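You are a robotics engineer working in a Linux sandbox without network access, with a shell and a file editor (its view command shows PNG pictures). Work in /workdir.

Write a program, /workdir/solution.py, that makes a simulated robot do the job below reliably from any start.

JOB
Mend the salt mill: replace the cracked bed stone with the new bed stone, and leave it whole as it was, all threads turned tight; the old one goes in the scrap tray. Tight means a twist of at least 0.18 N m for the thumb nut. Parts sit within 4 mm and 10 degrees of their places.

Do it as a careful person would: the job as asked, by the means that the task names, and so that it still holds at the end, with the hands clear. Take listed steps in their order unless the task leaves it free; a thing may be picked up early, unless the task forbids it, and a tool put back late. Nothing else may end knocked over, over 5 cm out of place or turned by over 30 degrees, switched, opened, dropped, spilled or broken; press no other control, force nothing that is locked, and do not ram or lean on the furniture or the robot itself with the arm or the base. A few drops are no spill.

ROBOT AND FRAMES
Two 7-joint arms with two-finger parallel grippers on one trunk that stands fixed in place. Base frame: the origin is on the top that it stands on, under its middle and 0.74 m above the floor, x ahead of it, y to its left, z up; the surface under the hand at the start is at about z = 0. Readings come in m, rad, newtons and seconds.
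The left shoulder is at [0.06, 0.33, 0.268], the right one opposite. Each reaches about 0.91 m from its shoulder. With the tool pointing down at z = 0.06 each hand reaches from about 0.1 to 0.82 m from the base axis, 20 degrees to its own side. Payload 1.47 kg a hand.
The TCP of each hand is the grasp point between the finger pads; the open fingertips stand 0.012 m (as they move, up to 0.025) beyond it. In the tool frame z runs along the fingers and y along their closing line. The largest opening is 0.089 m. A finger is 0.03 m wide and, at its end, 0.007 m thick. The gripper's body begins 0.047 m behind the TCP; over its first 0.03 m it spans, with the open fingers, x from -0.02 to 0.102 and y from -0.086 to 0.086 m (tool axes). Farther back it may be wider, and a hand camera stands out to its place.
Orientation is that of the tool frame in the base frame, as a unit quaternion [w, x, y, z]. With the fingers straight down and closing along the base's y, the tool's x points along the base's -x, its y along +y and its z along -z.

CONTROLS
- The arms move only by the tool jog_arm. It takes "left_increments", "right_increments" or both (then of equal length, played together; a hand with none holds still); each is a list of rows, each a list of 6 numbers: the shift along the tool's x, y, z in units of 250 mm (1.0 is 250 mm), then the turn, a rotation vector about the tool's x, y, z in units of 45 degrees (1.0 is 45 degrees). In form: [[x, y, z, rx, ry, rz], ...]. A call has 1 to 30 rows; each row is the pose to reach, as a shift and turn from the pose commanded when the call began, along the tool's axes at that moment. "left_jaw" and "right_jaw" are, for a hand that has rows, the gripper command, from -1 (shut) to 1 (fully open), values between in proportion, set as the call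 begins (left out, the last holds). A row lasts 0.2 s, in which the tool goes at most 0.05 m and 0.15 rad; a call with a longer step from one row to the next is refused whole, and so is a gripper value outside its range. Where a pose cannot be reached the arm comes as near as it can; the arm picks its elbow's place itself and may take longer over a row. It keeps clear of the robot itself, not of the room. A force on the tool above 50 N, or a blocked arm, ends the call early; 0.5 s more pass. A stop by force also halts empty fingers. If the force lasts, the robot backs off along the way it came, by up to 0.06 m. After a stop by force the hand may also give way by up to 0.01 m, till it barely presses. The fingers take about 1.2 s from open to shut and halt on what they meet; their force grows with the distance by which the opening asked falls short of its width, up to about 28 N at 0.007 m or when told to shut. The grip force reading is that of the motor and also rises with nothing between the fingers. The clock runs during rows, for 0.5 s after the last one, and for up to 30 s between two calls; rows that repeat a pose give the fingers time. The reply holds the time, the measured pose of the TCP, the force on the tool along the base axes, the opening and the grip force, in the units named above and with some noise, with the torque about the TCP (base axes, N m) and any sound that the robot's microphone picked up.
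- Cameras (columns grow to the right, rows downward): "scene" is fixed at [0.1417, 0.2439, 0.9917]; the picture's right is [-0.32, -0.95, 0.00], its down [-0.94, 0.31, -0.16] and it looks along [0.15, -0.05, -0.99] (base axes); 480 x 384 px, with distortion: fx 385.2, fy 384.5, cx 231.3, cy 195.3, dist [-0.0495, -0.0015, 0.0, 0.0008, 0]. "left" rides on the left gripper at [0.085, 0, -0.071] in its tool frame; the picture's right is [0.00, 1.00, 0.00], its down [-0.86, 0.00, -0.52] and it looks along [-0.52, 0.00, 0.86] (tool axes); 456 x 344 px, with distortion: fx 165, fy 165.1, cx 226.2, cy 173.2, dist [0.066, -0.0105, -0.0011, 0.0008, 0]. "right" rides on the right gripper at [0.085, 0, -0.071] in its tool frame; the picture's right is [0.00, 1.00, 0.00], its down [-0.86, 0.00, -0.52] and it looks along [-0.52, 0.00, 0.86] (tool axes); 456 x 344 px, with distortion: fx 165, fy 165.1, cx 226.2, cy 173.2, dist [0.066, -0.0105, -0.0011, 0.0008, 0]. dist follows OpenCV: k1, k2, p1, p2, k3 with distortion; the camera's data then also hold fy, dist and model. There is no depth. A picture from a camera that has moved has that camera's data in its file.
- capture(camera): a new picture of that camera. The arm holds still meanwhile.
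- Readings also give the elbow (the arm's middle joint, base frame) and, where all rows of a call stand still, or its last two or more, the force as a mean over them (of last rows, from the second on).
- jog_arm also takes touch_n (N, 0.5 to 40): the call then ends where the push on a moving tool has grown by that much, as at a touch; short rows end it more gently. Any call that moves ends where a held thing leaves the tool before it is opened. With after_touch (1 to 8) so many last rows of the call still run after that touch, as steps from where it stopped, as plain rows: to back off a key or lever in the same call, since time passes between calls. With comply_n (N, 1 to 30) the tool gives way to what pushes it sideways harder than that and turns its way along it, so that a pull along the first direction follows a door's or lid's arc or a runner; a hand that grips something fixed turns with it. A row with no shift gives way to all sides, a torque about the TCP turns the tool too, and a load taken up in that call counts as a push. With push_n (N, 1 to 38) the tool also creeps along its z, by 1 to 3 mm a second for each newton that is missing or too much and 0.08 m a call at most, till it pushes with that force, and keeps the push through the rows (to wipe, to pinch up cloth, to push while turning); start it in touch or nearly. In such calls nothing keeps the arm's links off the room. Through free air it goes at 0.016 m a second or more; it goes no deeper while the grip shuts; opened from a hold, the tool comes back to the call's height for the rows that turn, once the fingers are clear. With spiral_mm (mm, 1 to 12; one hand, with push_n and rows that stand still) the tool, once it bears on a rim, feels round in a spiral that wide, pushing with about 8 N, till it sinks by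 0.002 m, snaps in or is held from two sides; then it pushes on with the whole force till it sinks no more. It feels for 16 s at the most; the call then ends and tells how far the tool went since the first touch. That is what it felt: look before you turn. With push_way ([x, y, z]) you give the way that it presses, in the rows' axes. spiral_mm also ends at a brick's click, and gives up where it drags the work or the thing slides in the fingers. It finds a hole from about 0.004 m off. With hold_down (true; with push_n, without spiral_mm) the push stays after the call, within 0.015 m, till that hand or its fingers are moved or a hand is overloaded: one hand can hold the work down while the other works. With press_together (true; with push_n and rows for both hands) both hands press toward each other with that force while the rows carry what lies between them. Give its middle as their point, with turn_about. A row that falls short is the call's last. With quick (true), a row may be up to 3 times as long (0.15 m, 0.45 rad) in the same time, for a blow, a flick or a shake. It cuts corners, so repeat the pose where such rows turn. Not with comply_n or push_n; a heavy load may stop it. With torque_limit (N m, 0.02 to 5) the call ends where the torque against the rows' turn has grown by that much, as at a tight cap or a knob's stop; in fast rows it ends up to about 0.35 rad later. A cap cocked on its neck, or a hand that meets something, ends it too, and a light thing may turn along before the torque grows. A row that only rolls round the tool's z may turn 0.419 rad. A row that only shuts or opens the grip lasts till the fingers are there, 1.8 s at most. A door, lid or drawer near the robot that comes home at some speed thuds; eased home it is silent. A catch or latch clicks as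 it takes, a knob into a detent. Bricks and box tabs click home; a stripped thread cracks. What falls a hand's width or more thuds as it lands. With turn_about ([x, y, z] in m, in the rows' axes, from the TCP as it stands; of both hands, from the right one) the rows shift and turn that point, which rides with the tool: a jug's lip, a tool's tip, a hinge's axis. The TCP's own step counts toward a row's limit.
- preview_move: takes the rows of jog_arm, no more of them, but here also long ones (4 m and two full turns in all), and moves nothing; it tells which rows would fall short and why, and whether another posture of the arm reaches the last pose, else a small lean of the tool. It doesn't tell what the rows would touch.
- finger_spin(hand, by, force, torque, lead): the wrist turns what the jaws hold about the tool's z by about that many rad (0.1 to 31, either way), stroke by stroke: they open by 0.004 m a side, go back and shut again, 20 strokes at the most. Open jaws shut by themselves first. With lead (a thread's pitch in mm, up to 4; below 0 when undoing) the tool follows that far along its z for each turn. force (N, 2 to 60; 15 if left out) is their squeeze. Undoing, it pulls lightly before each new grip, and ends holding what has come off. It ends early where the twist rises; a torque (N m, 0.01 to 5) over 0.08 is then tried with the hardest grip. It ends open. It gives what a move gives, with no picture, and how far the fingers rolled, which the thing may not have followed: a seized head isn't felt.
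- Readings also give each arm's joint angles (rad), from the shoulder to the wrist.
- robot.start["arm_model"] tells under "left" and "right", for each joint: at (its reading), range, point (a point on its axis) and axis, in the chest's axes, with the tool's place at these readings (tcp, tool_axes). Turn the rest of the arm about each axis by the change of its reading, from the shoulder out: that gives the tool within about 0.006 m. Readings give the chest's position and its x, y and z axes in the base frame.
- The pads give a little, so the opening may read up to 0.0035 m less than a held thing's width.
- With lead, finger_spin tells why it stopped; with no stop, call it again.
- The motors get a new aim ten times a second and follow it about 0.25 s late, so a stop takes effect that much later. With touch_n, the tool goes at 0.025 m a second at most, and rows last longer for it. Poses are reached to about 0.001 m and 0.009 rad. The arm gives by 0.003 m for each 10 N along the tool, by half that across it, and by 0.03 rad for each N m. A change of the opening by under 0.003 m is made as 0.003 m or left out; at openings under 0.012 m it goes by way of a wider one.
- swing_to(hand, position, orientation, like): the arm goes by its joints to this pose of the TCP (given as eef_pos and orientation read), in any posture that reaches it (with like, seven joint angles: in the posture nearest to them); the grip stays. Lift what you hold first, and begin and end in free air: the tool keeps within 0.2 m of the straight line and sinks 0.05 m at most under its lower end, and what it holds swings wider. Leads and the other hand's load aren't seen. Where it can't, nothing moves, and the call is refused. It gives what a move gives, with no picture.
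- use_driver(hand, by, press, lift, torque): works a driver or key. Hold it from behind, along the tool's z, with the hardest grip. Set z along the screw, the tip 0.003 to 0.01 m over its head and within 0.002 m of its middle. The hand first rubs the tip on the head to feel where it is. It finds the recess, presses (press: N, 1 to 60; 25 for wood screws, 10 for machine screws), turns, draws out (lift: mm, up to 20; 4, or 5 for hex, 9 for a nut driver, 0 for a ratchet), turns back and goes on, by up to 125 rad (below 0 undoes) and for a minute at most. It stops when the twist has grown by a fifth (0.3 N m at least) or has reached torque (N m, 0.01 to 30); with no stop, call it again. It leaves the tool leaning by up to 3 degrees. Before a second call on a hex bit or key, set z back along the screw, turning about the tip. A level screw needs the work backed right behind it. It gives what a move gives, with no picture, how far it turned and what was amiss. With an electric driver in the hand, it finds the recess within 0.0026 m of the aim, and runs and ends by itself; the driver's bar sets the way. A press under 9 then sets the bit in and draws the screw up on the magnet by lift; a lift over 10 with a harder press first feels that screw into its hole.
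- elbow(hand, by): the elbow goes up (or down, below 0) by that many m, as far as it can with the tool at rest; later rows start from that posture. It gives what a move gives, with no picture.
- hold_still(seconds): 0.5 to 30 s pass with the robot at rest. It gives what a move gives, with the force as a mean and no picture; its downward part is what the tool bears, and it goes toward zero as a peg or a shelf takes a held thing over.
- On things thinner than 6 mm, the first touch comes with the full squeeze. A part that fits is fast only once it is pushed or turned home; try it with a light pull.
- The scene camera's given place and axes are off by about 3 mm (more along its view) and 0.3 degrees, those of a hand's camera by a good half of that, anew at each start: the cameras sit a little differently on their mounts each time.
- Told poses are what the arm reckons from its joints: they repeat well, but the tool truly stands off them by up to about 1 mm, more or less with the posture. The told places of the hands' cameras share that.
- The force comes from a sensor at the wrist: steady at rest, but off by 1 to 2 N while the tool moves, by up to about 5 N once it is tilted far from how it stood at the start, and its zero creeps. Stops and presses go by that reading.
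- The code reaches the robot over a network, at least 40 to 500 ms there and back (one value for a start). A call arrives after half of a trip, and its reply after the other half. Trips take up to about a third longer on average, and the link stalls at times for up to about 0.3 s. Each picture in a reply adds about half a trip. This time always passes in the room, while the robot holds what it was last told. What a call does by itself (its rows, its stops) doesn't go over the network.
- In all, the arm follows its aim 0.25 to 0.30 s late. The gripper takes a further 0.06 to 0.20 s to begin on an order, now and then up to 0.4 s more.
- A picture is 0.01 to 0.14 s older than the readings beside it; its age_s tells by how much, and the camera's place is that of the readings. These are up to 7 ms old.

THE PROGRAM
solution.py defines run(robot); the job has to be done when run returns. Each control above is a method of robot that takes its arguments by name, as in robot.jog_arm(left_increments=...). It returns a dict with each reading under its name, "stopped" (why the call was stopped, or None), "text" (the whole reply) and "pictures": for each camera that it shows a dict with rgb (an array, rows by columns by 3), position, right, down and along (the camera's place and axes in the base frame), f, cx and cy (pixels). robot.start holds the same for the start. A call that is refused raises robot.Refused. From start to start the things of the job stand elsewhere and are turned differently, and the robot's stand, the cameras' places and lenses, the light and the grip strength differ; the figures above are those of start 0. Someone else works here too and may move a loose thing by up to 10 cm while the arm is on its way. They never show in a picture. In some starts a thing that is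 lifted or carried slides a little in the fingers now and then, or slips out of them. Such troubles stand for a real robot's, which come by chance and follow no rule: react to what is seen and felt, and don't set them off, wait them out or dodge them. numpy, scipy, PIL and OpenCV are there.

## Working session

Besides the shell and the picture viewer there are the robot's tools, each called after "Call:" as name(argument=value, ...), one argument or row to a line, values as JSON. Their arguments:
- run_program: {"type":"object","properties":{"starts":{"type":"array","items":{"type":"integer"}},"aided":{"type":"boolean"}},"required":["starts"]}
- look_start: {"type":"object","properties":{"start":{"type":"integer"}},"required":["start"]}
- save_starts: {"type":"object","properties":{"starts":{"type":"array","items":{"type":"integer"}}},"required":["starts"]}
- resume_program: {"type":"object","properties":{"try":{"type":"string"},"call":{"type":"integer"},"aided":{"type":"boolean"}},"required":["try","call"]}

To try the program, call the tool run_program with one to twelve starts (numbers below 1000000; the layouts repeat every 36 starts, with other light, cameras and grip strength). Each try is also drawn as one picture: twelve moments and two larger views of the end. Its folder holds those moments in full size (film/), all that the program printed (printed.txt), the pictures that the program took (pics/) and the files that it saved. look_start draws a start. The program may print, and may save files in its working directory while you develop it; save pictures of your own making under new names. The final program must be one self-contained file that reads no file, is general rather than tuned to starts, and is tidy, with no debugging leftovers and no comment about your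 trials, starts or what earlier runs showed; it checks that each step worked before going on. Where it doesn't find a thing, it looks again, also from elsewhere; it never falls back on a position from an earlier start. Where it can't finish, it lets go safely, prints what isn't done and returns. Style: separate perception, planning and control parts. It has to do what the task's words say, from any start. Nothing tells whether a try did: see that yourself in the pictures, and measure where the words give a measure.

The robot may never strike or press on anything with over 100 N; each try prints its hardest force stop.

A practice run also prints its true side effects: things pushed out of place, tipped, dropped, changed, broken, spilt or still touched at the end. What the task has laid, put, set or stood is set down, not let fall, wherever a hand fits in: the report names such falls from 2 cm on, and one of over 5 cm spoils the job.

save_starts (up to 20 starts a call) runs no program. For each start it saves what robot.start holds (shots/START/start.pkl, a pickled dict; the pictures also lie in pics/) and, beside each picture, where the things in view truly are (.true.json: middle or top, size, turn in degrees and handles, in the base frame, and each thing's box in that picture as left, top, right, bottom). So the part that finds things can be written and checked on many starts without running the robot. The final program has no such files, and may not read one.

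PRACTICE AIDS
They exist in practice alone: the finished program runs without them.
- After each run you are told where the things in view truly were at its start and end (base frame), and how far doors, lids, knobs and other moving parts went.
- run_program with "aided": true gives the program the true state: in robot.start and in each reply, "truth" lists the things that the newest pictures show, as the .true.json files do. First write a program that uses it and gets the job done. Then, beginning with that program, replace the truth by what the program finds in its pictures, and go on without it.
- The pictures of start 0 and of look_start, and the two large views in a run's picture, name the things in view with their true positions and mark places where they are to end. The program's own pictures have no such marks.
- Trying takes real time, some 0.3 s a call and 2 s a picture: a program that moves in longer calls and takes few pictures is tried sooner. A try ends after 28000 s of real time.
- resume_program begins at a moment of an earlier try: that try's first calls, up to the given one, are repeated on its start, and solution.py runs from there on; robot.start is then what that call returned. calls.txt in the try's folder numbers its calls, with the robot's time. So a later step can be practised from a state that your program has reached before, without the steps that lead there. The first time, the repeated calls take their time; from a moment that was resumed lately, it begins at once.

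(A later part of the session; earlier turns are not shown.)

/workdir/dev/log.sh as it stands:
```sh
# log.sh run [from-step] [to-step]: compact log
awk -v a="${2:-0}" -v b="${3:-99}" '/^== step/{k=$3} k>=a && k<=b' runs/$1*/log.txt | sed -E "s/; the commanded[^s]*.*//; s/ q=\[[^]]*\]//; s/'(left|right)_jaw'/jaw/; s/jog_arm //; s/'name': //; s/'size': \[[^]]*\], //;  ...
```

Call:
run_program(
  starts=[130,131,132,133,134,135,136,137,138,139,140,141],
)

```text
start 130: the program ran to its end; ended at 254 s after 151 calls; force stops 0; side effects: none; picture: runs/052_start130/film.png
truly, at the start (base frame, m): new bed stone middle [0.185, 0.162, 0.01], turned 106.0 degrees; runner stone middle [0.34, 0.25, 0.056], turned -90.0 degrees; wooden hopper middle [0.34, 0.25, 0.057], turned -90.0 degrees; mill crank middle [0.34, 0.215, 0.106], turned -90.0 degrees; thumb nut middle [0.34, 0.25, 0.108], turned -90.0 degrees; scrap top [0.341, -0.197, 0.004], turned -70.0 degrees; leaflet middle [0.538, 0.232, 0.133], turned -87.0 degrees; salt crock middle [0.62, 0.52, 0.059], turned -90.0 degrees; scrap tray middle [0.341, -0.197, 0.01], turned -70.0 degrees
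truly, at the end (base frame, m): new bed stone middle [0.185, 0.162, 0.01], turned 106.0 degrees; runner stone middle [0.34, 0.25, 0.056], turned -90.0 degrees; wooden hopper middle [0.34, 0.25, 0.057], turned -90.0 degrees; mill crank middle [0.303, 0.018, 0.018], turned 177.0 degrees; thumb nut middle [0.36, 0.499, 0.008], turned 15.0 degrees; scrap top [0.341, -0.197, 0.004], turned -70.0 degrees; scrap tray middle [0.341, -0.197, 0.01], turned -70.0 degrees; leaflet middle [0.538, 0.232, 0.133], turned -87.0 degrees
[take the crank 144] Mishap: the crank left the fingers.
[take the crank 214] Mishap: swing_to was refused: it found no way there; nothing moved.
[take the crank 216] Mishap: swing_to was refused: it found no way there; nothing moved.
[take the crank 218] Mishap: swing_to was refused: it found no way there; nothing moved.
[take the crank 220] Mishap: swing_to was refused: it found no way there; nothing moved.
[take the crank 221] Mishap: swing_to was refused: it found no way there; nothing moved.
[take the crank 223] Mishap: swing_to was refused: it found no way there; nothing moved.
[take the crank 238] Mishap: the crank did not come to stand where it should.
[take the crank 254] Not done: take the crank off

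start 131: the program ran to its end; ended at 475 s after 292 calls; force stops 0; side effects: none; picture: runs/052_start131/film.png
truly, at the start (base frame, m): new bed stone middle [0.319, -0.06, 0.01], turned 61.0 degrees; wooden hopper middle [0.134, 0.064, 0.057], turned -45.0 degrees; mill crank middle [0.159, 0.039, 0.106], turned -45.0 degrees; thumb nut middle [0.134, 0.064, 0.108], turned -45.0 degrees; scrap top [0.271, -0.187, 0.004], turned -40.0 degrees; leaflet middle [0.5, 0.037, 0.133], turned -51.0 degrees; scrap tray middle [0.271, -0.187, 0.01], turned -40.0 degrees
truly, at the end (base frame, m): runner stone middle [0.134, 0.064, 0.056], turned -44.0 degrees; wooden hopper middle [0.134, 0.063, 0.057], turned -46.0 degrees; mill crank middle [0.159, 0.039, 0.105], turned -45.0 degrees; thumb nut middle [0.134, 0.064, 0.107], turned 171.0 degrees; cracked bed stone middle [0.269, -0.186, 0.014], turned -59.0 degrees; scrap top [0.271, -0.187, 0.004], turned -40.0 degrees; scrap tray middle [0.271, -0.187, 0.01], turned -40.0 degrees; leaflet middle [0.5, 0.037, 0.133], turned -51.0 degrees
[take the hand  475] DONE at 474.7 s, real 552 s, cpu 30 s, calls 292

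start 132: the program ran to its end; ended at 555 s after 344 calls; force stops 0; side effects: none; picture: runs/052_start132/film.png
truly, at the start (base frame, m): new bed stone middle [0.222, 0.278, 0.01], turned -82.0 degrees; runner stone middle [0.34, 0.35, 0.056], turned -90.0 degrees; wooden hopper middle [0.34, 0.35, 0.057], turned -90.0 degrees; mill crank middle [0.34, 0.315, 0.106], turned -90.0 degrees; thumb nut middle [0.34, 0.35, 0.108], turned -90.0 degrees; scrap top [0.262, 0.005, 0.004], turned -73.0 degrees; leaflet middle [0.54, 0.087, 0.133], turned -88.0 degrees; scrap tray middle [0.262, 0.005, 0.01], turned -73.0 degrees; salt crock middle [0.62, 0.62, 0.059], turned -90.0 degrees
truly, at the end (base frame, m): runner stone middle [0.34, 0.35, 0.056], turned -88.0 degrees; wooden hopper middle [0.341, 0.35, 0.057], turned -90.0 degrees; mill crank middle [0.34, 0.315, 0.105], turned -90.0 degrees; thumb nut middle [0.34, 0.35, 0.107], turned 134.0 degrees; cracked bed stone middle [0.26, 0.005, 0.014], turned -164.0 degrees; scrap top [0.262, 0.005, 0.004], turned -73.0 degrees; leaflet middle [0.54, 0.087, 0.133], turned -88.0 degrees
[take the thumb 119] Mishap: the thumb nut left the fingers.
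[take the hand  555] DONE at 555.2 s, real 626 s, cpu 46 s, calls 344

start 133: the program ran to its end; ended at 549 s after 305 calls; force stops 0; side effects: none; picture: runs/052_start133/film.png
truly, at the start (base frame, m): new bed stone middle [0.331, 0.2, 0.01], turned -177.0 degrees; runner stone middle [0.34, 0.35, 0.056], turned -90.0 degrees; wooden hopper middle [0.34, 0.35, 0.057], turned -90.0 degrees; mill crank middle [0.34, 0.315, 0.106], turned -90.0 degrees; thumb nut middle [0.34, 0.35, 0.108], turned -90.0 degrees; scrap top [0.249, -0.017, 0.004], turned -74.0 degrees; leaflet middle [0.552, 0.191, 0.133], turned -76.0 degrees; scrap tray middle [0.249, -0.017, 0.01], turned -74.0 degrees; salt crock middle [0.62, 0.62, 0.059], turned -90.0 degrees; herb crock middle [0.62, -0.22, 0.059], turned -90.0 degrees
truly, at the end (base frame, m): runner stone middle [0.339, 0.351, 0.056], turned -90.0 degrees; wooden hopper middle [0.339, 0.35, 0.057], turned -87.0 degrees; mill crank middle [0.34, 0.315, 0.105], turned -90.0 degrees; thumb nut middle [0.34, 0.35, 0.107], turned 72.0 degrees; cracked bed stone middle [0.25, -0.018, 0.014], turned 59.0 degrees; scrap top [0.249, -0.017, 0.004], turned -74.0 degrees; leaflet middle [0.552, 0.191, 0.133], turned -76.0 degrees
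[fit the new be 265] Mishap: the new bed stone left the fingers.
[take the hand  548] DONE at 548.5 s, real 616 s, cpu 34 s, calls 305

start 134: the program ran to its end; ended at 539 s after 303 calls; force stops 0; side effects: none; picture: runs/052_start134/film.png
truly, at the start (base frame, m): new bed stone middle [0.247, 0.179, 0.01], turned -155.0 degrees; runner stone middle [0.24, 0.35, 0.056], turned -90.0 degrees; wooden hopper middle [0.24, 0.35, 0.057], turned -90.0 degrees; mill crank middle [0.24, 0.315, 0.106], turned -90.0 degrees; thumb nut middle [0.24, 0.35, 0.108], turned -90.0 degrees; scrap top [0.226, 0.024, 0.004], turned -91.0 degrees; leaflet middle [0.531, 0.086, 0.133], turned -89.0 degrees; scrap tray middle [0.226, 0.024, 0.01], turned -91.0 degrees
truly, at the end (base frame, m): new bed stone middle [0.24, 0.351, 0.036], turned -71.0 degrees; runner stone middle [0.24, 0.35, 0.056], turned -88.0 degrees; wooden hopper middle [0.241, 0.35, 0.057], turned -90.0 degrees; mill crank middle [0.24, 0.315, 0.105], turned -90.0 degrees; thumb nut middle [0.24, 0.35, 0.107], turned -39.0 degrees; cracked bed stone middle [0.226, 0.023, 0.014], turned 119.0 degrees; scrap top [0.226, 0.024, 0.004], turned -91.0 degrees; scrap tray middle [0.226, 0.024, 0.01], turned -91.0 degrees; leaflet middle [0.531, 0.086, 0.133], turned -89.0 degrees
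[fit the new be 268] Mishap: the new bed stone left the fingers.
[take the hand  539] DONE at 539.3 s, real 588 s, cpu 35 s, calls 303

start 135: the program ran to its end; ended at 573 s after 297 calls; force stops 0; side effects: none; picture: runs/052_start135/film.png
truly, at the start (base frame, m): new bed stone middle [0.316, -0.094, 0.01], turned -98.0 degrees; runner stone middle [0.134, 0.064, 0.056], turned -45.0 degrees; wooden hopper middle [0.134, 0.064, 0.057], turned -45.0 degrees; mill crank middle [0.159, 0.039, 0.106], turned -45.0 degrees; thumb nut middle [0.134, 0.064, 0.108], turned -45.0 degrees; scrap top [0.381, -0.311, 0.004], turned -12.0 degrees; leaflet middle [0.507, 0.075, 0.133], turned -41.0 degrees; scrap tray middle [0.381, -0.311, 0.01], turned -12.0 degrees
truly, at the end (base frame, m): new bed stone middle [0.135, 0.064, 0.036], turned -19.0 degrees; runner stone middle [0.134, 0.063, 0.056], turned -45.0 degrees; wooden hopper middle [0.135, 0.063, 0.057], turned -45.0 degrees; mill crank middle [0.159, 0.039, 0.105], turned -45.0 degrees; thumb nut middle [0.134, 0.064, 0.107], turned 85.0 degrees; cracked bed stone middle [0.381, -0.312, 0.014], turned -162.0 degrees; scrap top [0.381, -0.311, 0.004], turned -12.0 degrees
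[take the hand  573] DONE at 573.3 s, real 637 s, cpu 28 s, calls 297

start 136: the simulator could not run this start; take another

start 137: the program ran to its end; ended at 494 s after 288 calls; force stops 0; side effects: none; picture: runs/052_start137/film.png
truly, at the start (base frame, m): new bed stone middle [0.35, 0.244, 0.01], turned 71.0 degrees; wooden hopper middle [0.24, 0.25, 0.057], turned -90.0 degrees; mill crank middle [0.24, 0.215, 0.106], turned -90.0 degrees; thumb nut middle [0.24, 0.25, 0.108], turned -90.0 degrees; scrap top [0.155, 0.079, 0.004], turned -81.0 degrees; leaflet middle [0.527, -0.02, 0.133], turned -91.0 degrees; salt crock middle [0.52, 0.52, 0.059], turned -90.0 degrees; herb crock middle [0.52, -0.32, 0.059], turned -90.0 degrees; scrap tray middle [0.155, 0.079, 0.01], turned -81.0 degrees
truly, at the end (base frame, m): new bed stone middle [0.24, 0.249, 0.036], turned 69.0 degrees; runner stone middle [0.241, 0.251, 0.056], turned -89.0 degrees; wooden hopper middle [0.241, 0.25, 0.057], turned -91.0 degrees; mill crank middle [0.24, 0.215, 0.105], turned -90.0 degrees; thumb nut middle [0.24, 0.25, 0.107], turned 98.0 degrees; cracked bed stone middle [0.154, 0.08, 0.014], turned -81.0 degrees; scrap top [0.155, 0.079, 0.004], turned -81.0 degrees; scrap tray middle [0.155, 0.079, 0.01], turned -81.0 degrees; leaflet middle [0.527, -0.02, 0.133], turned -91.0 degrees
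[take the hand  494] DONE at 493.9 s, real 539 s, cpu 30 s, calls 288

start 138: the program ran to its end; ended at 465 s after 284 calls; force stops 0; side effects: none; picture: runs/052_start138/film.png
truly, at the start (base frame, m): new bed stone middle [0.137, 0.219, 0.01], turned 166.0 degrees; runner stone middle [0.34, 0.3, 0.056], turned -90.0 degrees; wooden hopper middle [0.34, 0.3, 0.057], turned -90.0 degrees; mill crank middle [0.34, 0.265, 0.106], turned -90.0 degrees; thumb nut middle [0.34, 0.3, 0.108], turned -90.0 degrees; scrap top [0.172, 0.077, 0.004], turned 138.0 degrees; leaflet middle [0.569, 0.097, 0.133], turned -82.0 degrees; salt crock middle [0.62, 0.57, 0.059], turned -90.0 degrees
truly, at the end (base frame, m): runner stone middle [0.34, 0.3, 0.056], turned -92.0 degrees; wooden hopper middle [0.34, 0.3, 0.057], turned -92.0 degrees; mill crank middle [0.34, 0.265, 0.105], turned -90.0 degrees; thumb nut middle [0.34, 0.3, 0.107], turned 16.0 degrees; cracked bed stone middle [0.174, 0.076, 0.014], turned -146.0 degrees; scrap top [0.172, 0.077, 0.004], turned 138.0 degrees; leaflet middle [0.569, 0.097, 0.133], turned -82.0 degrees; scrap tray middle [0.172, 0.077, 0.01], turned 138.0 degrees; herb crock middle [0.62, -0.27, 0.059], turned -90.0 degrees
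[take the hand  465] DONE at 465.4 s, real 543 s, cpu 30 s, calls 284

start 139: the program ran to its end; ended at 479 s after 281 calls; force stops 0; side effects: none; picture: runs/052_start139/film.png
truly, at the start (base frame, m): new bed stone middle [0.042, 0.098, 0.01], turned -64.0 degrees; runner stone middle [0.11, -0.1, 0.056], turned 90.0 degrees; wooden hopper middle [0.11, -0.1, 0.057], turned 90.0 degrees; mill crank middle [0.11, -0.065, 0.106], turned 90.0 degrees; thumb nut middle [0.11, -0.1, 0.108], turned 90.0 degrees; scrap top [0.231, 0.107, 0.004], turned 88.0 degrees; scrap tray middle [0.231, 0.107, 0.01], turned 88.0 degrees
truly, at the end (base frame, m): new bed stone middle [0.042, 0.098, 0.01], turned -64.0 degrees; runner stone middle [0.392, 0.124, 0.01], turned 30.0 degrees; wooden hopper middle [0.393, -0.02, 0.031], turned 94.0 degrees; mill crank middle [0.37, -0.164, 0.018], turned 150.0 degrees; thumb nut middle [0.272, -0.057, 0.008], turned -162.0 degrees; cracked bed stone middle [0.321, -0.271, 0.01], turned 135.0 degrees; scrap top [0.231, 0.107, 0.004], turned 88.0 degrees; scrap tray middle [0.231, 0.107, 0.01], turned 88.0 degrees
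[find the thing 144] Mishap: not all things were found.
[scrap the crac 377] Mishap: the cracked bed stone left the fingers.
[scrap the crac 402] Mishap: the cracked bed stone did not come to stand where it should.
[scrap the crac 414] Mishap: the cracked bed stone did not come to stand where it should.
[scrap the crac 426] Mishap: the cracked bed stone did not come to stand where it should.
[scrap the crac 438] Mishap: the cracked bed stone did not come to stand where it should.
[scrap the crac 450] Mishap: the cracked bed stone did not come to stand where it should.
[scrap the crac 462] Mishap: the cracked bed stone did not come to stand where it should.
[scrap the crac 479] Not done: scrap the cracked bed stone

start 140: the program ran to its end; ended at 539 s after 287 calls; force stops 0; side effects: none; picture: runs/052_start140/film.png
truly, at the start (base frame, m): new bed stone middle [0.238, 0.108, 0.01], turned 175.0 degrees; runner stone middle [0.24, 0.25, 0.056], turned -90.0 degrees; wooden hopper middle [0.24, 0.25, 0.057], turned -90.0 degrees; mill crank middle [0.24, 0.215, 0.106], turned -90.0 degrees; thumb nut middle [0.24, 0.25, 0.108], turned -90.0 degrees; scrap top [0.202, -0.111, 0.004], turned -65.0 degrees; leaflet middle [0.531, 0.197, 0.133], turned -88.0 degrees; salt crock middle [0.52, 0.52, 0.059], turned -90.0 degrees; scrap tray middle [0.202, -0.111, 0.01], turned -65.0 degrees
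truly, at the end (base frame, m): new bed stone middle [0.24, 0.251, 0.036], turned 92.0 degrees; runner stone middle [0.239, 0.25, 0.056], turned -90.0 degrees; wooden hopper middle [0.241, 0.251, 0.057], turned -91.0 degrees; mill crank middle [0.24, 0.215, 0.105], turned -90.0 degrees; thumb nut middle [0.24, 0.25, 0.107], turned -37.0 degrees; cracked bed stone middle [0.2, -0.111, 0.014], turned 25.0 degrees; scrap top [0.202, -0.111, 0.004], turned -65.0 degrees; scrap tray middle [0.202, -0.111, 0.01], turned -65.0 degrees; leaflet middle [0.531, 0.197, 0.133], turned -88.0 degrees
[take the hand  539] DONE at 539.1 s, real 603 s, cpu 29 s, calls 287

start 141: the program ran to its end; ended at 578 s after 294 calls; force stops 0; side effects: none; picture: runs/052_start141/film.png
truly, at the start (base frame, m): new bed stone middle [0.368, 0.191, 0.01], turned 87.0 degrees; runner stone middle [0.34, 0.35, 0.056], turned -90.0 degrees; wooden hopper middle [0.34, 0.35, 0.057], turned -90.0 degrees; mill crank middle [0.34, 0.315, 0.106], turned -90.0 degrees; thumb nut middle [0.34, 0.35, 0.108], turned -90.0 degrees; scrap top [0.287, -0.007, 0.004], turned -60.0 degrees; salt crock middle [0.62, 0.62, 0.059], turned -90.0 degrees; scrap tray middle [0.287, -0.007, 0.01], turned -60.0 degrees; leaflet middle [0.565, 0.251, 0.133], turned -104.0 degrees
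truly, at the end (base frame, m): runner stone middle [0.341, 0.351, 0.056], turned -90.0 degrees; wooden hopper middle [0.341, 0.35, 0.057], turned -93.0 degrees; mill crank middle [0.34, 0.315, 0.105], turned -90.0 degrees; thumb nut middle [0.34, 0.35, 0.107], turned 43.0 degrees; cracked bed stone middle [0.288, -0.008, 0.014], turned 8.0 degrees; scrap top [0.287, -0.007, 0.004], turned -60.0 degrees; leaflet middle [0.565, 0.251, 0.133], turned -104.0 degrees
[scrap the crac 252] Mishap: the cracked bed stone left the fingers.
[take the hand  578] DONE at 577.5 s, real 627 s, cpu 31 s, calls 294
```

```bash
cd /workdir; sh dev/log.sh 052_start130 3 | cut -c1-200
```

```text
== step 3 take the crank off at 125.6 s, real 177 s, cpu 17 s, calls 69
   128.4 l n=10 {jaw: -0.19} p=[0.342, 0.2187, 0.1674] yaw=-90 F=[0.0, 0.1, -0.3] Tz=0.0 g=0.0356
   129.4 l n=1  p=[0.3412, 0.2201, 0.1457] yaw=-90 F=[-0.3, 0.1, -0.2] Tz=0.0 g=0.0356
   131.4 l n=7 {'touch_n': 5.0} p=[0.3423, 0.2193, 0.1147] yaw=-90 F=[-0.3, 0.0, -0.2] Tz=0.0 g=0.0356
   132.8 l n=1 {jaw: -1.0} p=[0.3408, 0.2191, 0.1154] yaw=-89 F=[-3.7, 0.0, 0.9] Tz=0.09 g=0.014
   134.5 l n=5  p=[0.3418, 0.2195, 0.1673] yaw=-89 F=[-0.2, 0.1, -1.1] Tz=0.0 g=0.014
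   139.1 l n=16  p=[0.3327, 0.1296, 0.1671] yaw=150 F=[-0.1, 0.1, -1.1] Tz=0.0 g=0.014
   142.2 l n=16  p=[0.3246, 0.0586, 0.1677] yaw=55 F=[-0.2, -0.1, -0.5] Tz=-0.01 g=0.0 heard: thud row 13 (left hand): the held thing left the tool
   143.7 l n=1 {jaw: -0.19} p=[0.3245, 0.059, 0.1681] yaw=55 F=[-0.2, 0.2, -0.2] Tz=-0.01 g=0.036
Mishap: the crank left the fingers.
   145.3 l n=1 {jaw: 1.0} p=[0.3245, 0.059, 0.168] yaw=55 F=[-0.2, 0.2, -0.2] Tz=-0.01 g=0.0884
        view 8
      find_fallen crank -> [292.3, -3.7, 12.0, 58.1, 0.0, 90.0] ev 0.86 3.5s
   152.7 l n=13 {jaw: -0.19} p=[0.3543, 0.0402, 0.1673] yaw=148 F=[-0.2, 0.4, -0.2] Tz=0.0 g=0.0364
        view 9
      find_fallen crank -> [291.9, -3.5, 12.0, 57.3, 0.0, 90.0] ev 0.82 3.9s
   158.0 l n=2  p=[0.3536, 0.0394, 0.1017] yaw=147 F=[0.4, 0.3, -0.3] Tz=0.0 g=0.0364
   160.4 l n=9 {'touch_n': 5.0} p=[0.3543, 0.0395, 0.0612] yaw=147 F=[-0.1, 0.2, 0.1] Tz=-0.01 g=0.0364
        view 10
      find_fallen crank -> [292.6, -4.2, 12.0, 57.4, 0.0, 90.0] ev 0.68 4.4s
   165.9 l n=1  p=[0.3546, 0.0386, 0.0612] yaw=147 F=[-0.2, 0.1, 0.0] Tz=0.0 g=0.0364
   167.8 l n=6 {'touch_n': 5.0} p=[0.3551, 0.0391, 0.0314] yaw=147 F=[0.2, -0.1, 0.0] Tz=-0.01 g=0.0364
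   169.2 l n=1 {jaw: -1.0} p=[0.3552, 0.0392, 0.0313] yaw=147 F=[-0.3, 0.1, 0.1] Tz=-0.01 g=0.022
   170.8 l n=5  p=[0.3553, 0.0392, 0.1675] yaw=147 F=[-0.4, 0.3, -0.9] Tz=0.0 g=0.022
   176.8 l n=18  p=[0.222, -0.0436, 0.1672] yaw=28 F=[0.2, 1.2, -0.6] Tz=0.15 g=0.022
        view 11
      is_bare -> True ev 0.00 0.0s
   178.1 l n=2  p=[0.2227, -0.0437, 0.1075] yaw=28 F=[0.1, 1.3, -0.5] Tz=0.18 g=0.022
   182.0 l n=16 {'touch_n': 3.0} p=[0.2229, -0.0431, 0.0387] yaw=28 F=[0.3, 1.3, -0.6] Tz=0.14 g=0.022 row 16 (left hand): TOUCH
   183.2 l n=1 {jaw: -0.19} p=[0.2228, -0.0432, 0.0387] yaw=28 F=[0.3, 1.3, 0.3] Tz=0.15 g=0.0356
   185.2 l n=3  p=[0.2222, -0.0434, 0.1669] yaw=27 F=[0.2, 1.2, 0.2] Tz=0.15 g=0.0356
   187.1 l n=5 {jaw: -0.19} p=[0.2212, -0.0442, 0.3603] yaw=27 F=[0.2, 1.2, 0.3] Tz=0.15 g=0.0356
   190.9 swing_t l n=0  p=[0.1979, -0.012, 0.3591] yaw=-63 F=[0.0, 0.1, 0.0] Tz=-0.02 g=0.0356
   192.7 l n=5  p=[0.1975, -0.0117, 0.1668] yaw=-63 F=[-0.1, -0.1, 0.1] Tz=0.0 g=0.0356
        view 12
      find_fallen crank -> [185.8, 15.6, 0.0, 297.7, 0.0, 0.0] ev 0.86 3.0s
   197.1 l n=2  p=[0.1999, -0.0119, 0.0974] yaw=-63 F=[-0.2, 0.0, 0.0] Tz=-0.01 g=0.0356
   199.5 l n=9 {'touch_n': 5.0} p=[0.2005, -0.0116, 0.0569] yaw=-63 F=[-0.1, -0.1, -0.2] Tz=0.0 g=0.0356
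        view 13
      find_fallen crank -> [186.3, 15.5, 0.0, 297.5, 0.0, 0.0] ev 0.85 6.1s
   206.7 l n=1  p=[0.2004, -0.0116, 0.0569] yaw=-63 F=[-0.1, -0.3, -0.2] Tz=-0.01 g=0.0356
   208.5 l n=6 {'touch_n': 5.0} p=[0.2006, -0.0125, 0.0269] yaw=-63 F=[0.0, -0.2, 0.0] Tz=-0.01 g=0.0356
   210.0 l n=1 {jaw: -1.0} p=[0.2005, -0.0124, 0.0268] yaw=-63 F=[-0.1, 0.1, -0.1] Tz=0.0 g=0.014
   211.6 l n=5  p=[0.2001, -0.0117, 0.1668] yaw=-62 F=[-0.1, 0.0, -1.1] Tz=-0.01 g=0.014
   214.1 l n=5  p=[0.2006, -0.0109, 0.3605] yaw=-62 F=[0.2, 0.0, -0.6] Tz=0.0 g=0.014
  REFUSED swing_to it found no way there; nothing moved
Mishap: swing_to was refused: it found no way there; nothing moved.
   215.9 l n=1  p=[0.2006, -0.011, 0.3601] yaw=-63 F=[0.1, 0.2, -1.1] Tz=0.0 g=0.014
  REFUSED swing_to it found no way there; nothing moved
Mishap: swing_to was refused: it found no way there; nothing moved.
   217.7 l n=1  p=[0.2006, -0.011, 0.3601] yaw=-63 F=[0.2, 0.2, -1.1] Tz=-0.01 g=0.014
  REFUSED swing_to it found no way there; nothing moved
Mishap: swing_to was refused: it found no way there; nothing moved.
   219.5 l n=1  p=[0.2006, -0.011, 0.3601] yaw=-63 F=[0.0, 0.0, -1.1] Tz=0.0 g=0.014
  REFUSED swing_to it found no way there; nothing moved
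Mishap: swing_to was refused: it found no way there; nothing moved.
   221.3 l n=1  p=[0.2006, -0.011, 0.3601] yaw=-63 F=[0.1, 0.1, -1.1] Tz=0.0 g=0.014
  REFUSED swing_to it found no way there; nothing moved
Mishap: swing_to was refused: it found no way there; nothing moved.
   223.1 l n=1  p=[0.2006, -0.011, 0.3601] yaw=-63 F=[0.1, 0.2, -1.2] Tz=-0.01 g=0.014
  REFUSED swing_to it found no way there; nothing moved
Mishap: swing_to was refused: it found no way there; nothing moved.
   224.8 l n=1  p=[0.2006, -0.011, 0.3601] yaw=-63 F=[0.0, 0.2, -1.1] Tz=0.0 g=0.014
   230.4 swing_t l n=0  p=[0.3286, 0.0419, 0.3594] yaw=177 F=[-0.1, 0.1, -1.0] Tz=0.0 g=0.014
   232.8 l n=5  p=[0.3292, 0.0421, 0.1675] yaw=177 F=[-0.2, 0.2, -1.0] Tz=0.0 g=0.014
        view 14
      find_held crank -> [360.1, 40.7, 140.4, 176.6, 0.0, 0.0] ev 0.66 0.0s
      is_bare -> True ev 0.00 0.0s
   235.0 l n=2  p=[0.3283, 0.0415, 0.0969] yaw=177 F=[-0.1, 0.1, -1.1] Tz=-0.01 g=0.014
   238.5 l n=16 {'touch_n': 3.0} p=[0.3281, 0.0414, 0.0363] yaw=177 F=[-0.1, 0.0, -1.0] Tz=0.0 g=0.014 row 14 (left hand): TOUCH
Mishap: the crank did not come to stand where it should.
   241.9 l n=14  p=[0.3282, 0.0416, 0.1673] yaw=177 F=[-0.1, 0.1, -1.1] Tz=0.0 g=0.014
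   243.7 l n=1  p=[0.3047, 0.0178, 0.1676] yaw=177 F=[0.0, 0.1, -0.9] Tz=-0.01 g=0.014
        view 15
      find_held crank -> [336.1, 16.5, 140.2, 176.4, 0.0, 0.0] ev 0.69 0.0s
      is_bare -> True ev 0.00 0.0s
   245.1 l n=2  p=[0.3055, 0.0172, 0.0975] yaw=177 F=[-0.1, -0.1, -0.8] Tz=-0.01 g=0.014
   248.6 l n=16 {'touch_n': 3.0} p=[0.305, 0.0174, 0.0354] yaw=177 F=[0.0, 0.1, -1.1] Tz=0.0 g=0.014 row 15 (left hand): TOUCH
   249.8 l n=1 {jaw: -0.19} p=[0.305, 0.0175, 0.0353] yaw=177 F=[0.0, 0.2, 0.0] Tz=-0.01 g=0.0364
   251.1 l n=3  p=[0.3045, 0.0171, 0.1675] yaw=178 F=[-0.2, 0.4, 0.5] Tz=-0.01 g=0.0364
   253.9 l n=5  p=[0.3375, -0.0243, 0.3008] yaw=178 F=[-0.1, 0.2, -0.3] Tz=-0.01 g=0.0364
Not done: take the crank off
```

```bash
cd /workdir; sh dev/log.sh 052_start139 0 1 | cut -c1-130 | awk '/seek -> None/{n++; next} {print}' | head -90;  sh dev/log.sh 052_start139 6 | cut -c1-200 | head -60
```

```text
== step 0 find the things at 0.0 s, real 0 s, cpu 1 s, calls 0
      seek -> [95.7, -97.0, 0.0, 89.9, 0.0, 0.0] ev 0.84 0.8s
      seek -> [230.8, 105.9, 0.0, 87.8, 0.0, 0.0] ev 0.84 2.0s
      seek -> [26.9, 102.8, 0.0, 86.0, 0.0, 0.0] ev 0.82 2.0s
    14.8 l n=17  p=[0.3898, 0.0357, 0.3795] yaw=120 F=[0.1, -0.3, 0.1] Tz=0.01 g=0.0889
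        view 1
    23.9 l n=16  p=[0.3898, 0.0355, 0.3797] yaw=-120 F=[-0.2, -0.1, -0.2] Tz=0.01 g=0.0889
        view 2
    34.5 r n=17  p=[0.3655, -0.2851, 0.3799] yaw=-118 F=[0.1, 0.2, 0.8] Tz=0.01 g=0.0889
    38.3 r n=16  p=[0.3654, -0.2849, 0.3798] yaw=120 F=[0.2, 0.2, 0.4] Tz=0.0 g=0.0889
        view 3
    49.0 r n=16  p=[0.3654, -0.2854, 0.3804] yaw=-120 F=[0.2, 0.0, 0.6] Tz=0.02 g=0.0889
        view 4
    57.5 l n=3 {jaw: 1.0} p=[0.2842, 0.1176, 0.3805] yaw=-143 F=[0.0, -0.2, 0.2] Tz=0.0 g=0.0889
        view 5
    69.6 l n=23 {jaw: 1.0} p=[0.239, 0.077, 0.3808] yaw=46 F=[0.1, -0.1, 0.0] Tz=0.01 g=0.0889
        view 6
    77.3 l n=4 {jaw: 1.0} p=[0.2519, 0.0703, 0.3801] yaw=74 F=[-0.1, 0.1, -0.2] Tz=0.0 g=0.0889
        view 7
    85.2 l n=7 {jaw: 1.0} p=[0.5253, 0.0726, 0.3801] yaw=120 F=[-0.1, -0.3, -0.1] Tz=0.01 g=0.0889
        view 8
    91.9 l n=6 {jaw: 1.0} p=[0.4005, 0.2891, 0.3798] yaw=120 F=[0.1, -0.1, -0.2] Tz=0.0 g=0.0889
        view 9
    97.7 l n=6 {jaw: 1.0} p=[0.1612, 0.2996, 0.3793] yaw=150 F=[0.0, -0.1, -0.3] Tz=0.0 g=0.0889
        view 10
   105.6 l n=16 {jaw: 1.0} p=[0.0165, 0.1355, 0.3921] yaw=-94 F=[0.1, -0.2, -0.2] Tz=0.01 g=0.0889 the left upper arm leant on som
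   111.3 l n=20 {jaw: 1.0} p=[0.0629, 0.0141, 0.4642] yaw=114 F=[0.1, 0.1, -0.1] Tz=0.01 g=0.0889 the left upper arm leant on some
   115.7 l n=19 {jaw: 1.0} p=[0.108, -0.1022, 0.3787] yaw=-31 F=[-0.2, 0.1, 0.1] Tz=0.0 g=0.0889 hardest press of base, trunk or a
        view 11
   123.6 l n=6 {jaw: 1.0} p=[0.3581, -0.1027, 0.3805] yaw=-30 F=[-0.3, -0.1, 0.1] Tz=0.01 g=0.0889 hardest press of base, trunk or
        view 12
   134.5 r n=24 {jaw: 1.0} p=[0.0053, -0.1304, 0.3906] yaw=66 F=[0.2, 0.2, 0.8] Tz=0.0 g=0.0889 the right upper arm leant on somet
   136.6 r n=6 {jaw: 1.0} p=[0.1083, -0.3311, 0.3813] yaw=30 F=[0.0, 0.1, 0.5] Tz=0.0 g=0.0889 the right upper arm leant on someth
        view 13
   143.9 r n=8 {jaw: 1.0} p=[0.3854, -0.3456, 0.3811] yaw=90 F=[0.2, -0.2, 0.3] Tz=0.0 g=0.0889 hardest press of base, trunk or ar
        view 14
Mishap: not all things were found.
   158.2 l n=16  p=[0.3578, -0.1029, 0.3804] yaw=90 F=[0.1, -0.1, 0.2] Tz=0.01 g=0.0889 hardest press of base, trunk or arm so far
        view 15
   166.6 l n=16  p=[0.3577, -0.1025, 0.3797] yaw=-150 F=[0.2, 0.4, 0.0] Tz=0.01 g=0.0889 hardest press of base, trunk or arm so fa
        view 16
   176.2 r n=16  p=[0.3856, -0.3461, 0.3812] yaw=-150 F=[0.3, -0.2, -0.2] Tz=0.01 g=0.0889 hardest press of base, trunk or arm so 
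        view 17
      seek -> [-69.4, 11.7, 0.0, 179.3, 0.0, 0.0] ev 0.81 5.9s
== step 1 measure the mill at 176.2 s, real 270 s, cpu 108 s, calls 74
   185.5 r n=6  p=[0.4465, -0.4933, 0.4013] yaw=-170 F=[0.3, -0.2, 0.2] Tz=0.01 g=0.0889 hardest press of base, trunk or arm so fa
   188.8 l n=12 {jaw: 1.0} p=[0.0948, -0.0969, 0.1671] yaw=120 F=[-0.2, 0.0, -0.1] Tz=0.0 g=0.0889 hardest press of base, trunk or
        view 18
      seek -> [110.2, -101.3, 0.0, 89.9, 0.0, 0.0] ev 0.80 0.3s
   192.4 l n=5  p=[0.1109, -0.1009, 0.1666] yaw=120 F=[-0.3, 0.0, -0.2] Tz=0.01 g=0.0889 hardest press of base, trunk or arm so fa
        view 19
   193.3 l n=1  p=[0.1101, -0.1011, 0.146] yaw=120 F=[-0.2, 0.1, -0.3] Tz=0.01 g=0.0889 hardest press of base, trunk or arm so far
   194.9 l n=5  p=[0.1105, -0.1008, 0.146] yaw=-127 F=[-0.4, -0.2, 0.0] Tz=0.0 g=0.0889 hardest press of base, trunk or arm so far
        view 20
   196.4 l n=4  p=[0.1104, -0.1008, 0.1458] yaw=143 F=[-0.2, -0.1, 0.1] Tz=0.0 g=0.0889 hardest press of base, trunk or arm so far
        view 21
   197.9 l n=4  p=[0.1101, -0.101, 0.1457] yaw=53 F=[0.1, -0.2, 0.1] Tz=0.0 g=0.0889 hardest press of base, trunk or arm so far: 4
        view 22
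   199.4 l n=4  p=[0.1103, -0.1014, 0.1458] yaw=-37 F=[-0.2, -0.2, 0.0] Tz=0.01 g=0.0889 hardest press of base, trunk or arm so fa
        view 23
      seek -> [110.2, -101.2, 0.0, 90.1, 0.0, 0.0] ev 0.80 1.4s
      calibrate -> True ev 0.60 3.3s
== step 6 scrap the cracked bed stone at 362.6 s, real 463 s, cpu 119 s, calls 193
   365.5 l n=10 {jaw: 0.62} p=[0.113, -0.1025, 0.1739] yaw=-30 F=[0.3, 0.1, 0.1] Tz=0.02 g=0.0714 hardest press of base, trunk or arm so far: 40 N stops so far: 2
   366.3 l n=1  p=[0.1134, -0.1028, 0.1415] yaw=-30 F=[0.0, -0.1, 0.0] Tz=-0.01 g=0.0714 hardest press of base, trunk or arm so far: 40 N stops so far: 2
   370.3 l n=17 {'touch_n': 5.0} p=[0.1129, -0.1025, 0.06] yaw=-30 F=[-0.2, -0.1, 0.1] Tz=-0.02 g=0.0714 hardest press of base, trunk or arm so far: 40 N stops so far: 2
   372.2 l n=1 {jaw: -1.0} p=[0.1128, -0.1019, 0.0606] yaw=-30 F=[0.2, -0.2, 0.1] Tz=-0.03 g=0.0555 hardest press of base, trunk or arm so far: 40 N stops so far: 2
   375.3 l n=10  p=[0.113, -0.1024, 0.1742] yaw=-30 F=[-0.3, 0.2, -0.2] Tz=-0.01 g=0.0346 heard: thud hardest press of base, trunk or arm so far: 40 N stops so far: 2 row 10 (left hand): the held thin
   376.9 l n=1 {jaw: 0.62} p=[0.1132, -0.1022, 0.1739] yaw=-30 F=[0.0, 0.3, -0.2] Tz=0.01 g=0.0726 hardest press of base, trunk or arm so far: 40 N stops so far: 2
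Mishap: the cracked bed stone left the fingers.
   378.1 l n=1 {jaw: 1.0} p=[0.1132, -0.1021, 0.1739] yaw=-30 F=[0.0, 0.3, -0.2] Tz=0.01 g=0.0885 hardest press of base, trunk or arm so far: 40 N stops so far: 2
        view 28
      find_fallen cracked bed stone -> [108.0, -99.5, 34.6, 89.7, 0.0, 0.0] ev 0.88 2.2s
   382.0 l n=1 {jaw: 0.62} p=[0.1123, -0.1018, 0.1748] yaw=-30 F=[-0.1, 0.3, -0.2] Tz=0.0 g=0.0726 hardest press of base, trunk or arm so far: 40 N stops so far: 2
   382.9 l n=1  p=[0.1123, -0.1029, 0.1413] yaw=-31 F=[0.1, 0.2, 0.1] Tz=0.01 g=0.0726 hardest press of base, trunk or arm so far: 40 N stops so far: 2
   386.5 l n=15 {'touch_n': 5.0} p=[0.1119, -0.1019, 0.0685] yaw=-30 F=[-0.1, -0.1, 0.1] Tz=-0.02 g=0.0726 hardest press of base, trunk or arm so far: 40 N stops so far: 2
   388.4 l n=1 {jaw: -1.0} p=[0.1121, -0.1018, 0.0684] yaw=-30 F=[0.2, -0.2, 0.2] Tz=0.0 g=0.0551 hardest press of base, trunk or arm so far: 40 N stops so far: 2
   390.8 l n=9  p=[0.1123, -0.1017, 0.1741] yaw=-30 F=[0.1, 0.1, -1.3] Tz=0.01 g=0.0551 hardest press of base, trunk or arm so far: 40 N stops so far: 2
   393.4 l n=8  p=[0.235, 0.1076, 0.1741] yaw=13 F=[-0.2, 0.0, -1.0] Tz=-0.01 g=0.0547 hardest press of base, trunk or arm so far: 40 N stops so far: 2
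        view 29
   396.3 l n=5  p=[0.2342, 0.108, 0.1744] yaw=13 F=[0.0, -0.1, -1.1] Tz=-0.02 g=0.0547 hardest press of base, trunk or arm so far: 40 N stops so far: 2
   398.1 l n=2  p=[0.2351, 0.1082, 0.108] yaw=13 F=[-0.1, 0.0, -1.1] Tz=0.0 g=0.0547 hardest press of base, trunk or arm so far: 40 N stops so far: 2
   401.5 l n=16 {'touch_n': 3.0} p=[0.2348, 0.1082, 0.049] yaw=13 F=[0.0, 0.0, -1.0] Tz=-0.01 g=0.0547 hardest press of base, trunk or arm so far: 40 N stops so far: 2 row 14 (left hand): TOUCH
Mishap: the cracked bed stone did not come to stand where it should.
   404.6 l n=13  p=[0.2347, 0.1086, 0.1747] yaw=13 F=[0.1, -0.1, -0.9] Tz=-0.02 g=0.0547 hardest press of base, trunk or arm so far: 40 N stops so far: 2
   406.6 l n=5  p=[0.2355, 0.1076, 0.174] yaw=13 F=[0.0, -0.3, -1.2] Tz=0.01 g=0.0547 hardest press of base, trunk or arm so far: 40 N stops so far: 2
        view 30
   409.5 l n=5  p=[0.2341, 0.1087, 0.1737] yaw=13 F=[0.1, 0.0, -1.1] Tz=-0.02 g=0.0547 hardest press of base, trunk or arm so far: 40 N stops so far: 2
   410.5 l n=2  p=[0.2346, 0.1088, 0.1072] yaw=13 F=[0.0, 0.0, -0.5] Tz=-0.01 g=0.0547 hardest press of base, trunk or arm so far: 40 N stops so far: 2
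   413.9 l n=16 {'touch_n': 3.0} p=[0.2346, 0.1091, 0.0487] yaw=13 F=[-0.5, 0.0, 0.8] Tz=-0.02 g=0.0547 hardest press of base, trunk or arm so far: 40 N stops so far: 2 row 14 (left hand): TOUCH
Mishap: the cracked bed stone did not come to stand where it should.
   417.2 l n=13  p=[0.234, 0.1094, 0.1743] yaw=13 F=[0.0, 0.2, -1.2] Tz=0.0 g=0.0547 hardest press of base, trunk or arm so far: 40 N stops so far: 2
   419.1 l n=5  p=[0.2344, 0.1085, 0.1749] yaw=13 F=[0.0, 0.1, -1.3] Tz=0.01 g=0.0547 hardest press of base, trunk or arm so far: 40 N stops so far: 2
        view 31
   421.2 l n=5  p=[0.2346, 0.108, 0.1746] yaw=13 F=[-0.1, -0.2, -0.9] Tz=-0.02 g=0.0547 hardest press of base, trunk or arm so far: 40 N stops so far: 2
   422.3 l n=2  p=[0.2344, 0.1088, 0.1079] yaw=13 F=[0.0, -0.1, -0.9] Tz=-0.01 g=0.0547 hardest press of base, trunk or arm so far: 40 N stops so far: 2
   425.6 l n=16 {'touch_n': 3.0} p=[0.2347, 0.1084, 0.0491] yaw=13 F=[-0.3, 0.3, 1.1] Tz=-0.01 g=0.0547 hardest press of base, trunk or arm so far: 40 N stops so far: 2 row 14 (left hand): TOUCH
Mishap: the cracked bed stone did not come to stand where it should.
   429.6 l n=13  p=[0.2349, 0.1075, 0.1741] yaw=13 F=[-0.1, -0.1, -1.1] Tz=-0.02 g=0.0547 hardest press of base, trunk or arm so far: 40 N stops so far: 2
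   431.5 l n=5  p=[0.2353, 0.1085, 0.1749] yaw=13 F=[0.1, 0.0, -1.4] Tz=0.0 g=0.0547 hardest press of base, trunk or arm so far: 40 N stops so far: 2
        view 32
   433.6 l n=5  p=[0.2355, 0.108, 0.1747] yaw=12 F=[-0.2, 0.2, -1.3] Tz=0.01 g=0.0547 hardest press of base, trunk or arm so far: 40 N stops so far: 2
   434.8 l n=2  p=[0.2347, 0.1083, 0.1077] yaw=12 F=[-0.2, -0.2, -1.2] Tz=-0.02 g=0.0547 hardest press of base, trunk or arm so far: 40 N stops so far: 2
   438.1 l n=16 {'touch_n': 3.0} p=[0.235, 0.1079, 0.0489] yaw=12 F=[0.0, 0.1, 1.0] Tz=-0.04 g=0.0547 hardest press of base, trunk or arm so far: 40 N stops so far: 2 row 14 (left hand): TOUCH
Mishap: the cracked bed stone did not come to stand where it should.
   441.3 l n=13  p=[0.2349, 0.108, 0.1747] yaw=12 F=[-0.1, -0.1, -1.0] Tz=-0.01 g=0.0547 hardest press of base, trunk or arm so far: 40 N stops so far: 2
   443.2 l n=5  p=[0.2354, 0.1084, 0.1738] yaw=13 F=[-0.4, 0.1, -1.2] Tz=0.01 g=0.0547 hardest press of base, trunk or arm so far: 40 N stops so far: 2
        view 33
   445.5 l n=5  p=[0.2357, 0.1084, 0.1749] yaw=13 F=[-0.1, 0.1, -1.0] Tz=0.0 g=0.0547 hardest press of base, trunk or arm so far: 40 N stops so far: 2
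   446.6 l n=2  p=[0.2347, 0.1089, 0.1072] yaw=13 F=[-0.3, 0.5, -1.4] Tz=0.01 g=0.0547 hardest press of base, trunk or arm so far: 40 N stops so far: 2
   450.0 l n=16 {'touch_n': 3.0} p=[0.2354, 0.1079, 0.0488] yaw=13 F=[0.2, 0.2, 0.2] Tz=-0.02 g=0.0547 hardest press of base, trunk or arm so far: 40 N stops so far: 2 row 14 (left hand): TOUCH
Mishap: the cracked bed stone did not come to stand where it should.
   453.2 l n=13  p=[0.2352, 0.1085, 0.1743] yaw=13 F=[-0.4, 0.1, -1.3] Tz=0.0 g=0.0547 hardest press of base, trunk or arm so far: 40 N stops so far: 2
   455.1 l n=5  p=[0.2352, 0.1081, 0.1746] yaw=13 F=[0.1, -0.1, -1.4] Tz=0.01 g=0.0547 hardest press of base, trunk or arm so far: 40 N stops so far: 2
        view 34
   457.2 l n=5  p=[0.2349, 0.1085, 0.1741] yaw=12 F=[0.1, 0.2, -1.2] Tz=0.0 g=0.0547 hardest press of base, trunk or arm so far: 40 N stops so far: 2
   458.2 l n=2  p=[0.2341, 0.1081, 0.1079] yaw=12 F=[0.0, 0.1, -1.0] Tz=-0.01 g=0.0547 hardest press of base, trunk or arm so far: 40 N stops so far: 2
   461.6 l n=16 {'touch_n': 3.0} p=[0.235, 0.1086, 0.0489] yaw=13 F=[0.2, 0.1, 0.6] Tz=-0.04 g=0.0547 hardest press of base, trunk or arm so far: 40 N stops so far: 2 row 14 (left hand): TOUCH
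Mishap: the cracked bed stone did not come to stand where it should.
   464.8 l n=13  p=[0.2344, 0.1092, 0.1744] yaw=13 F=[-0.1, 0.0, -1.1] Tz=-0.01 g=0.0547 hardest press of base, trunk or arm so far: 40 N stops so far: 2
   467.8 l n=9  p=[0.3268, -0.2698, 0.1756] yaw=13 F=[0.1, -0.2, -0.5] Tz=-0.02 g=0.0547 hardest press of base, trunk or arm so far: 40 N stops so far: 2
        view 35
```

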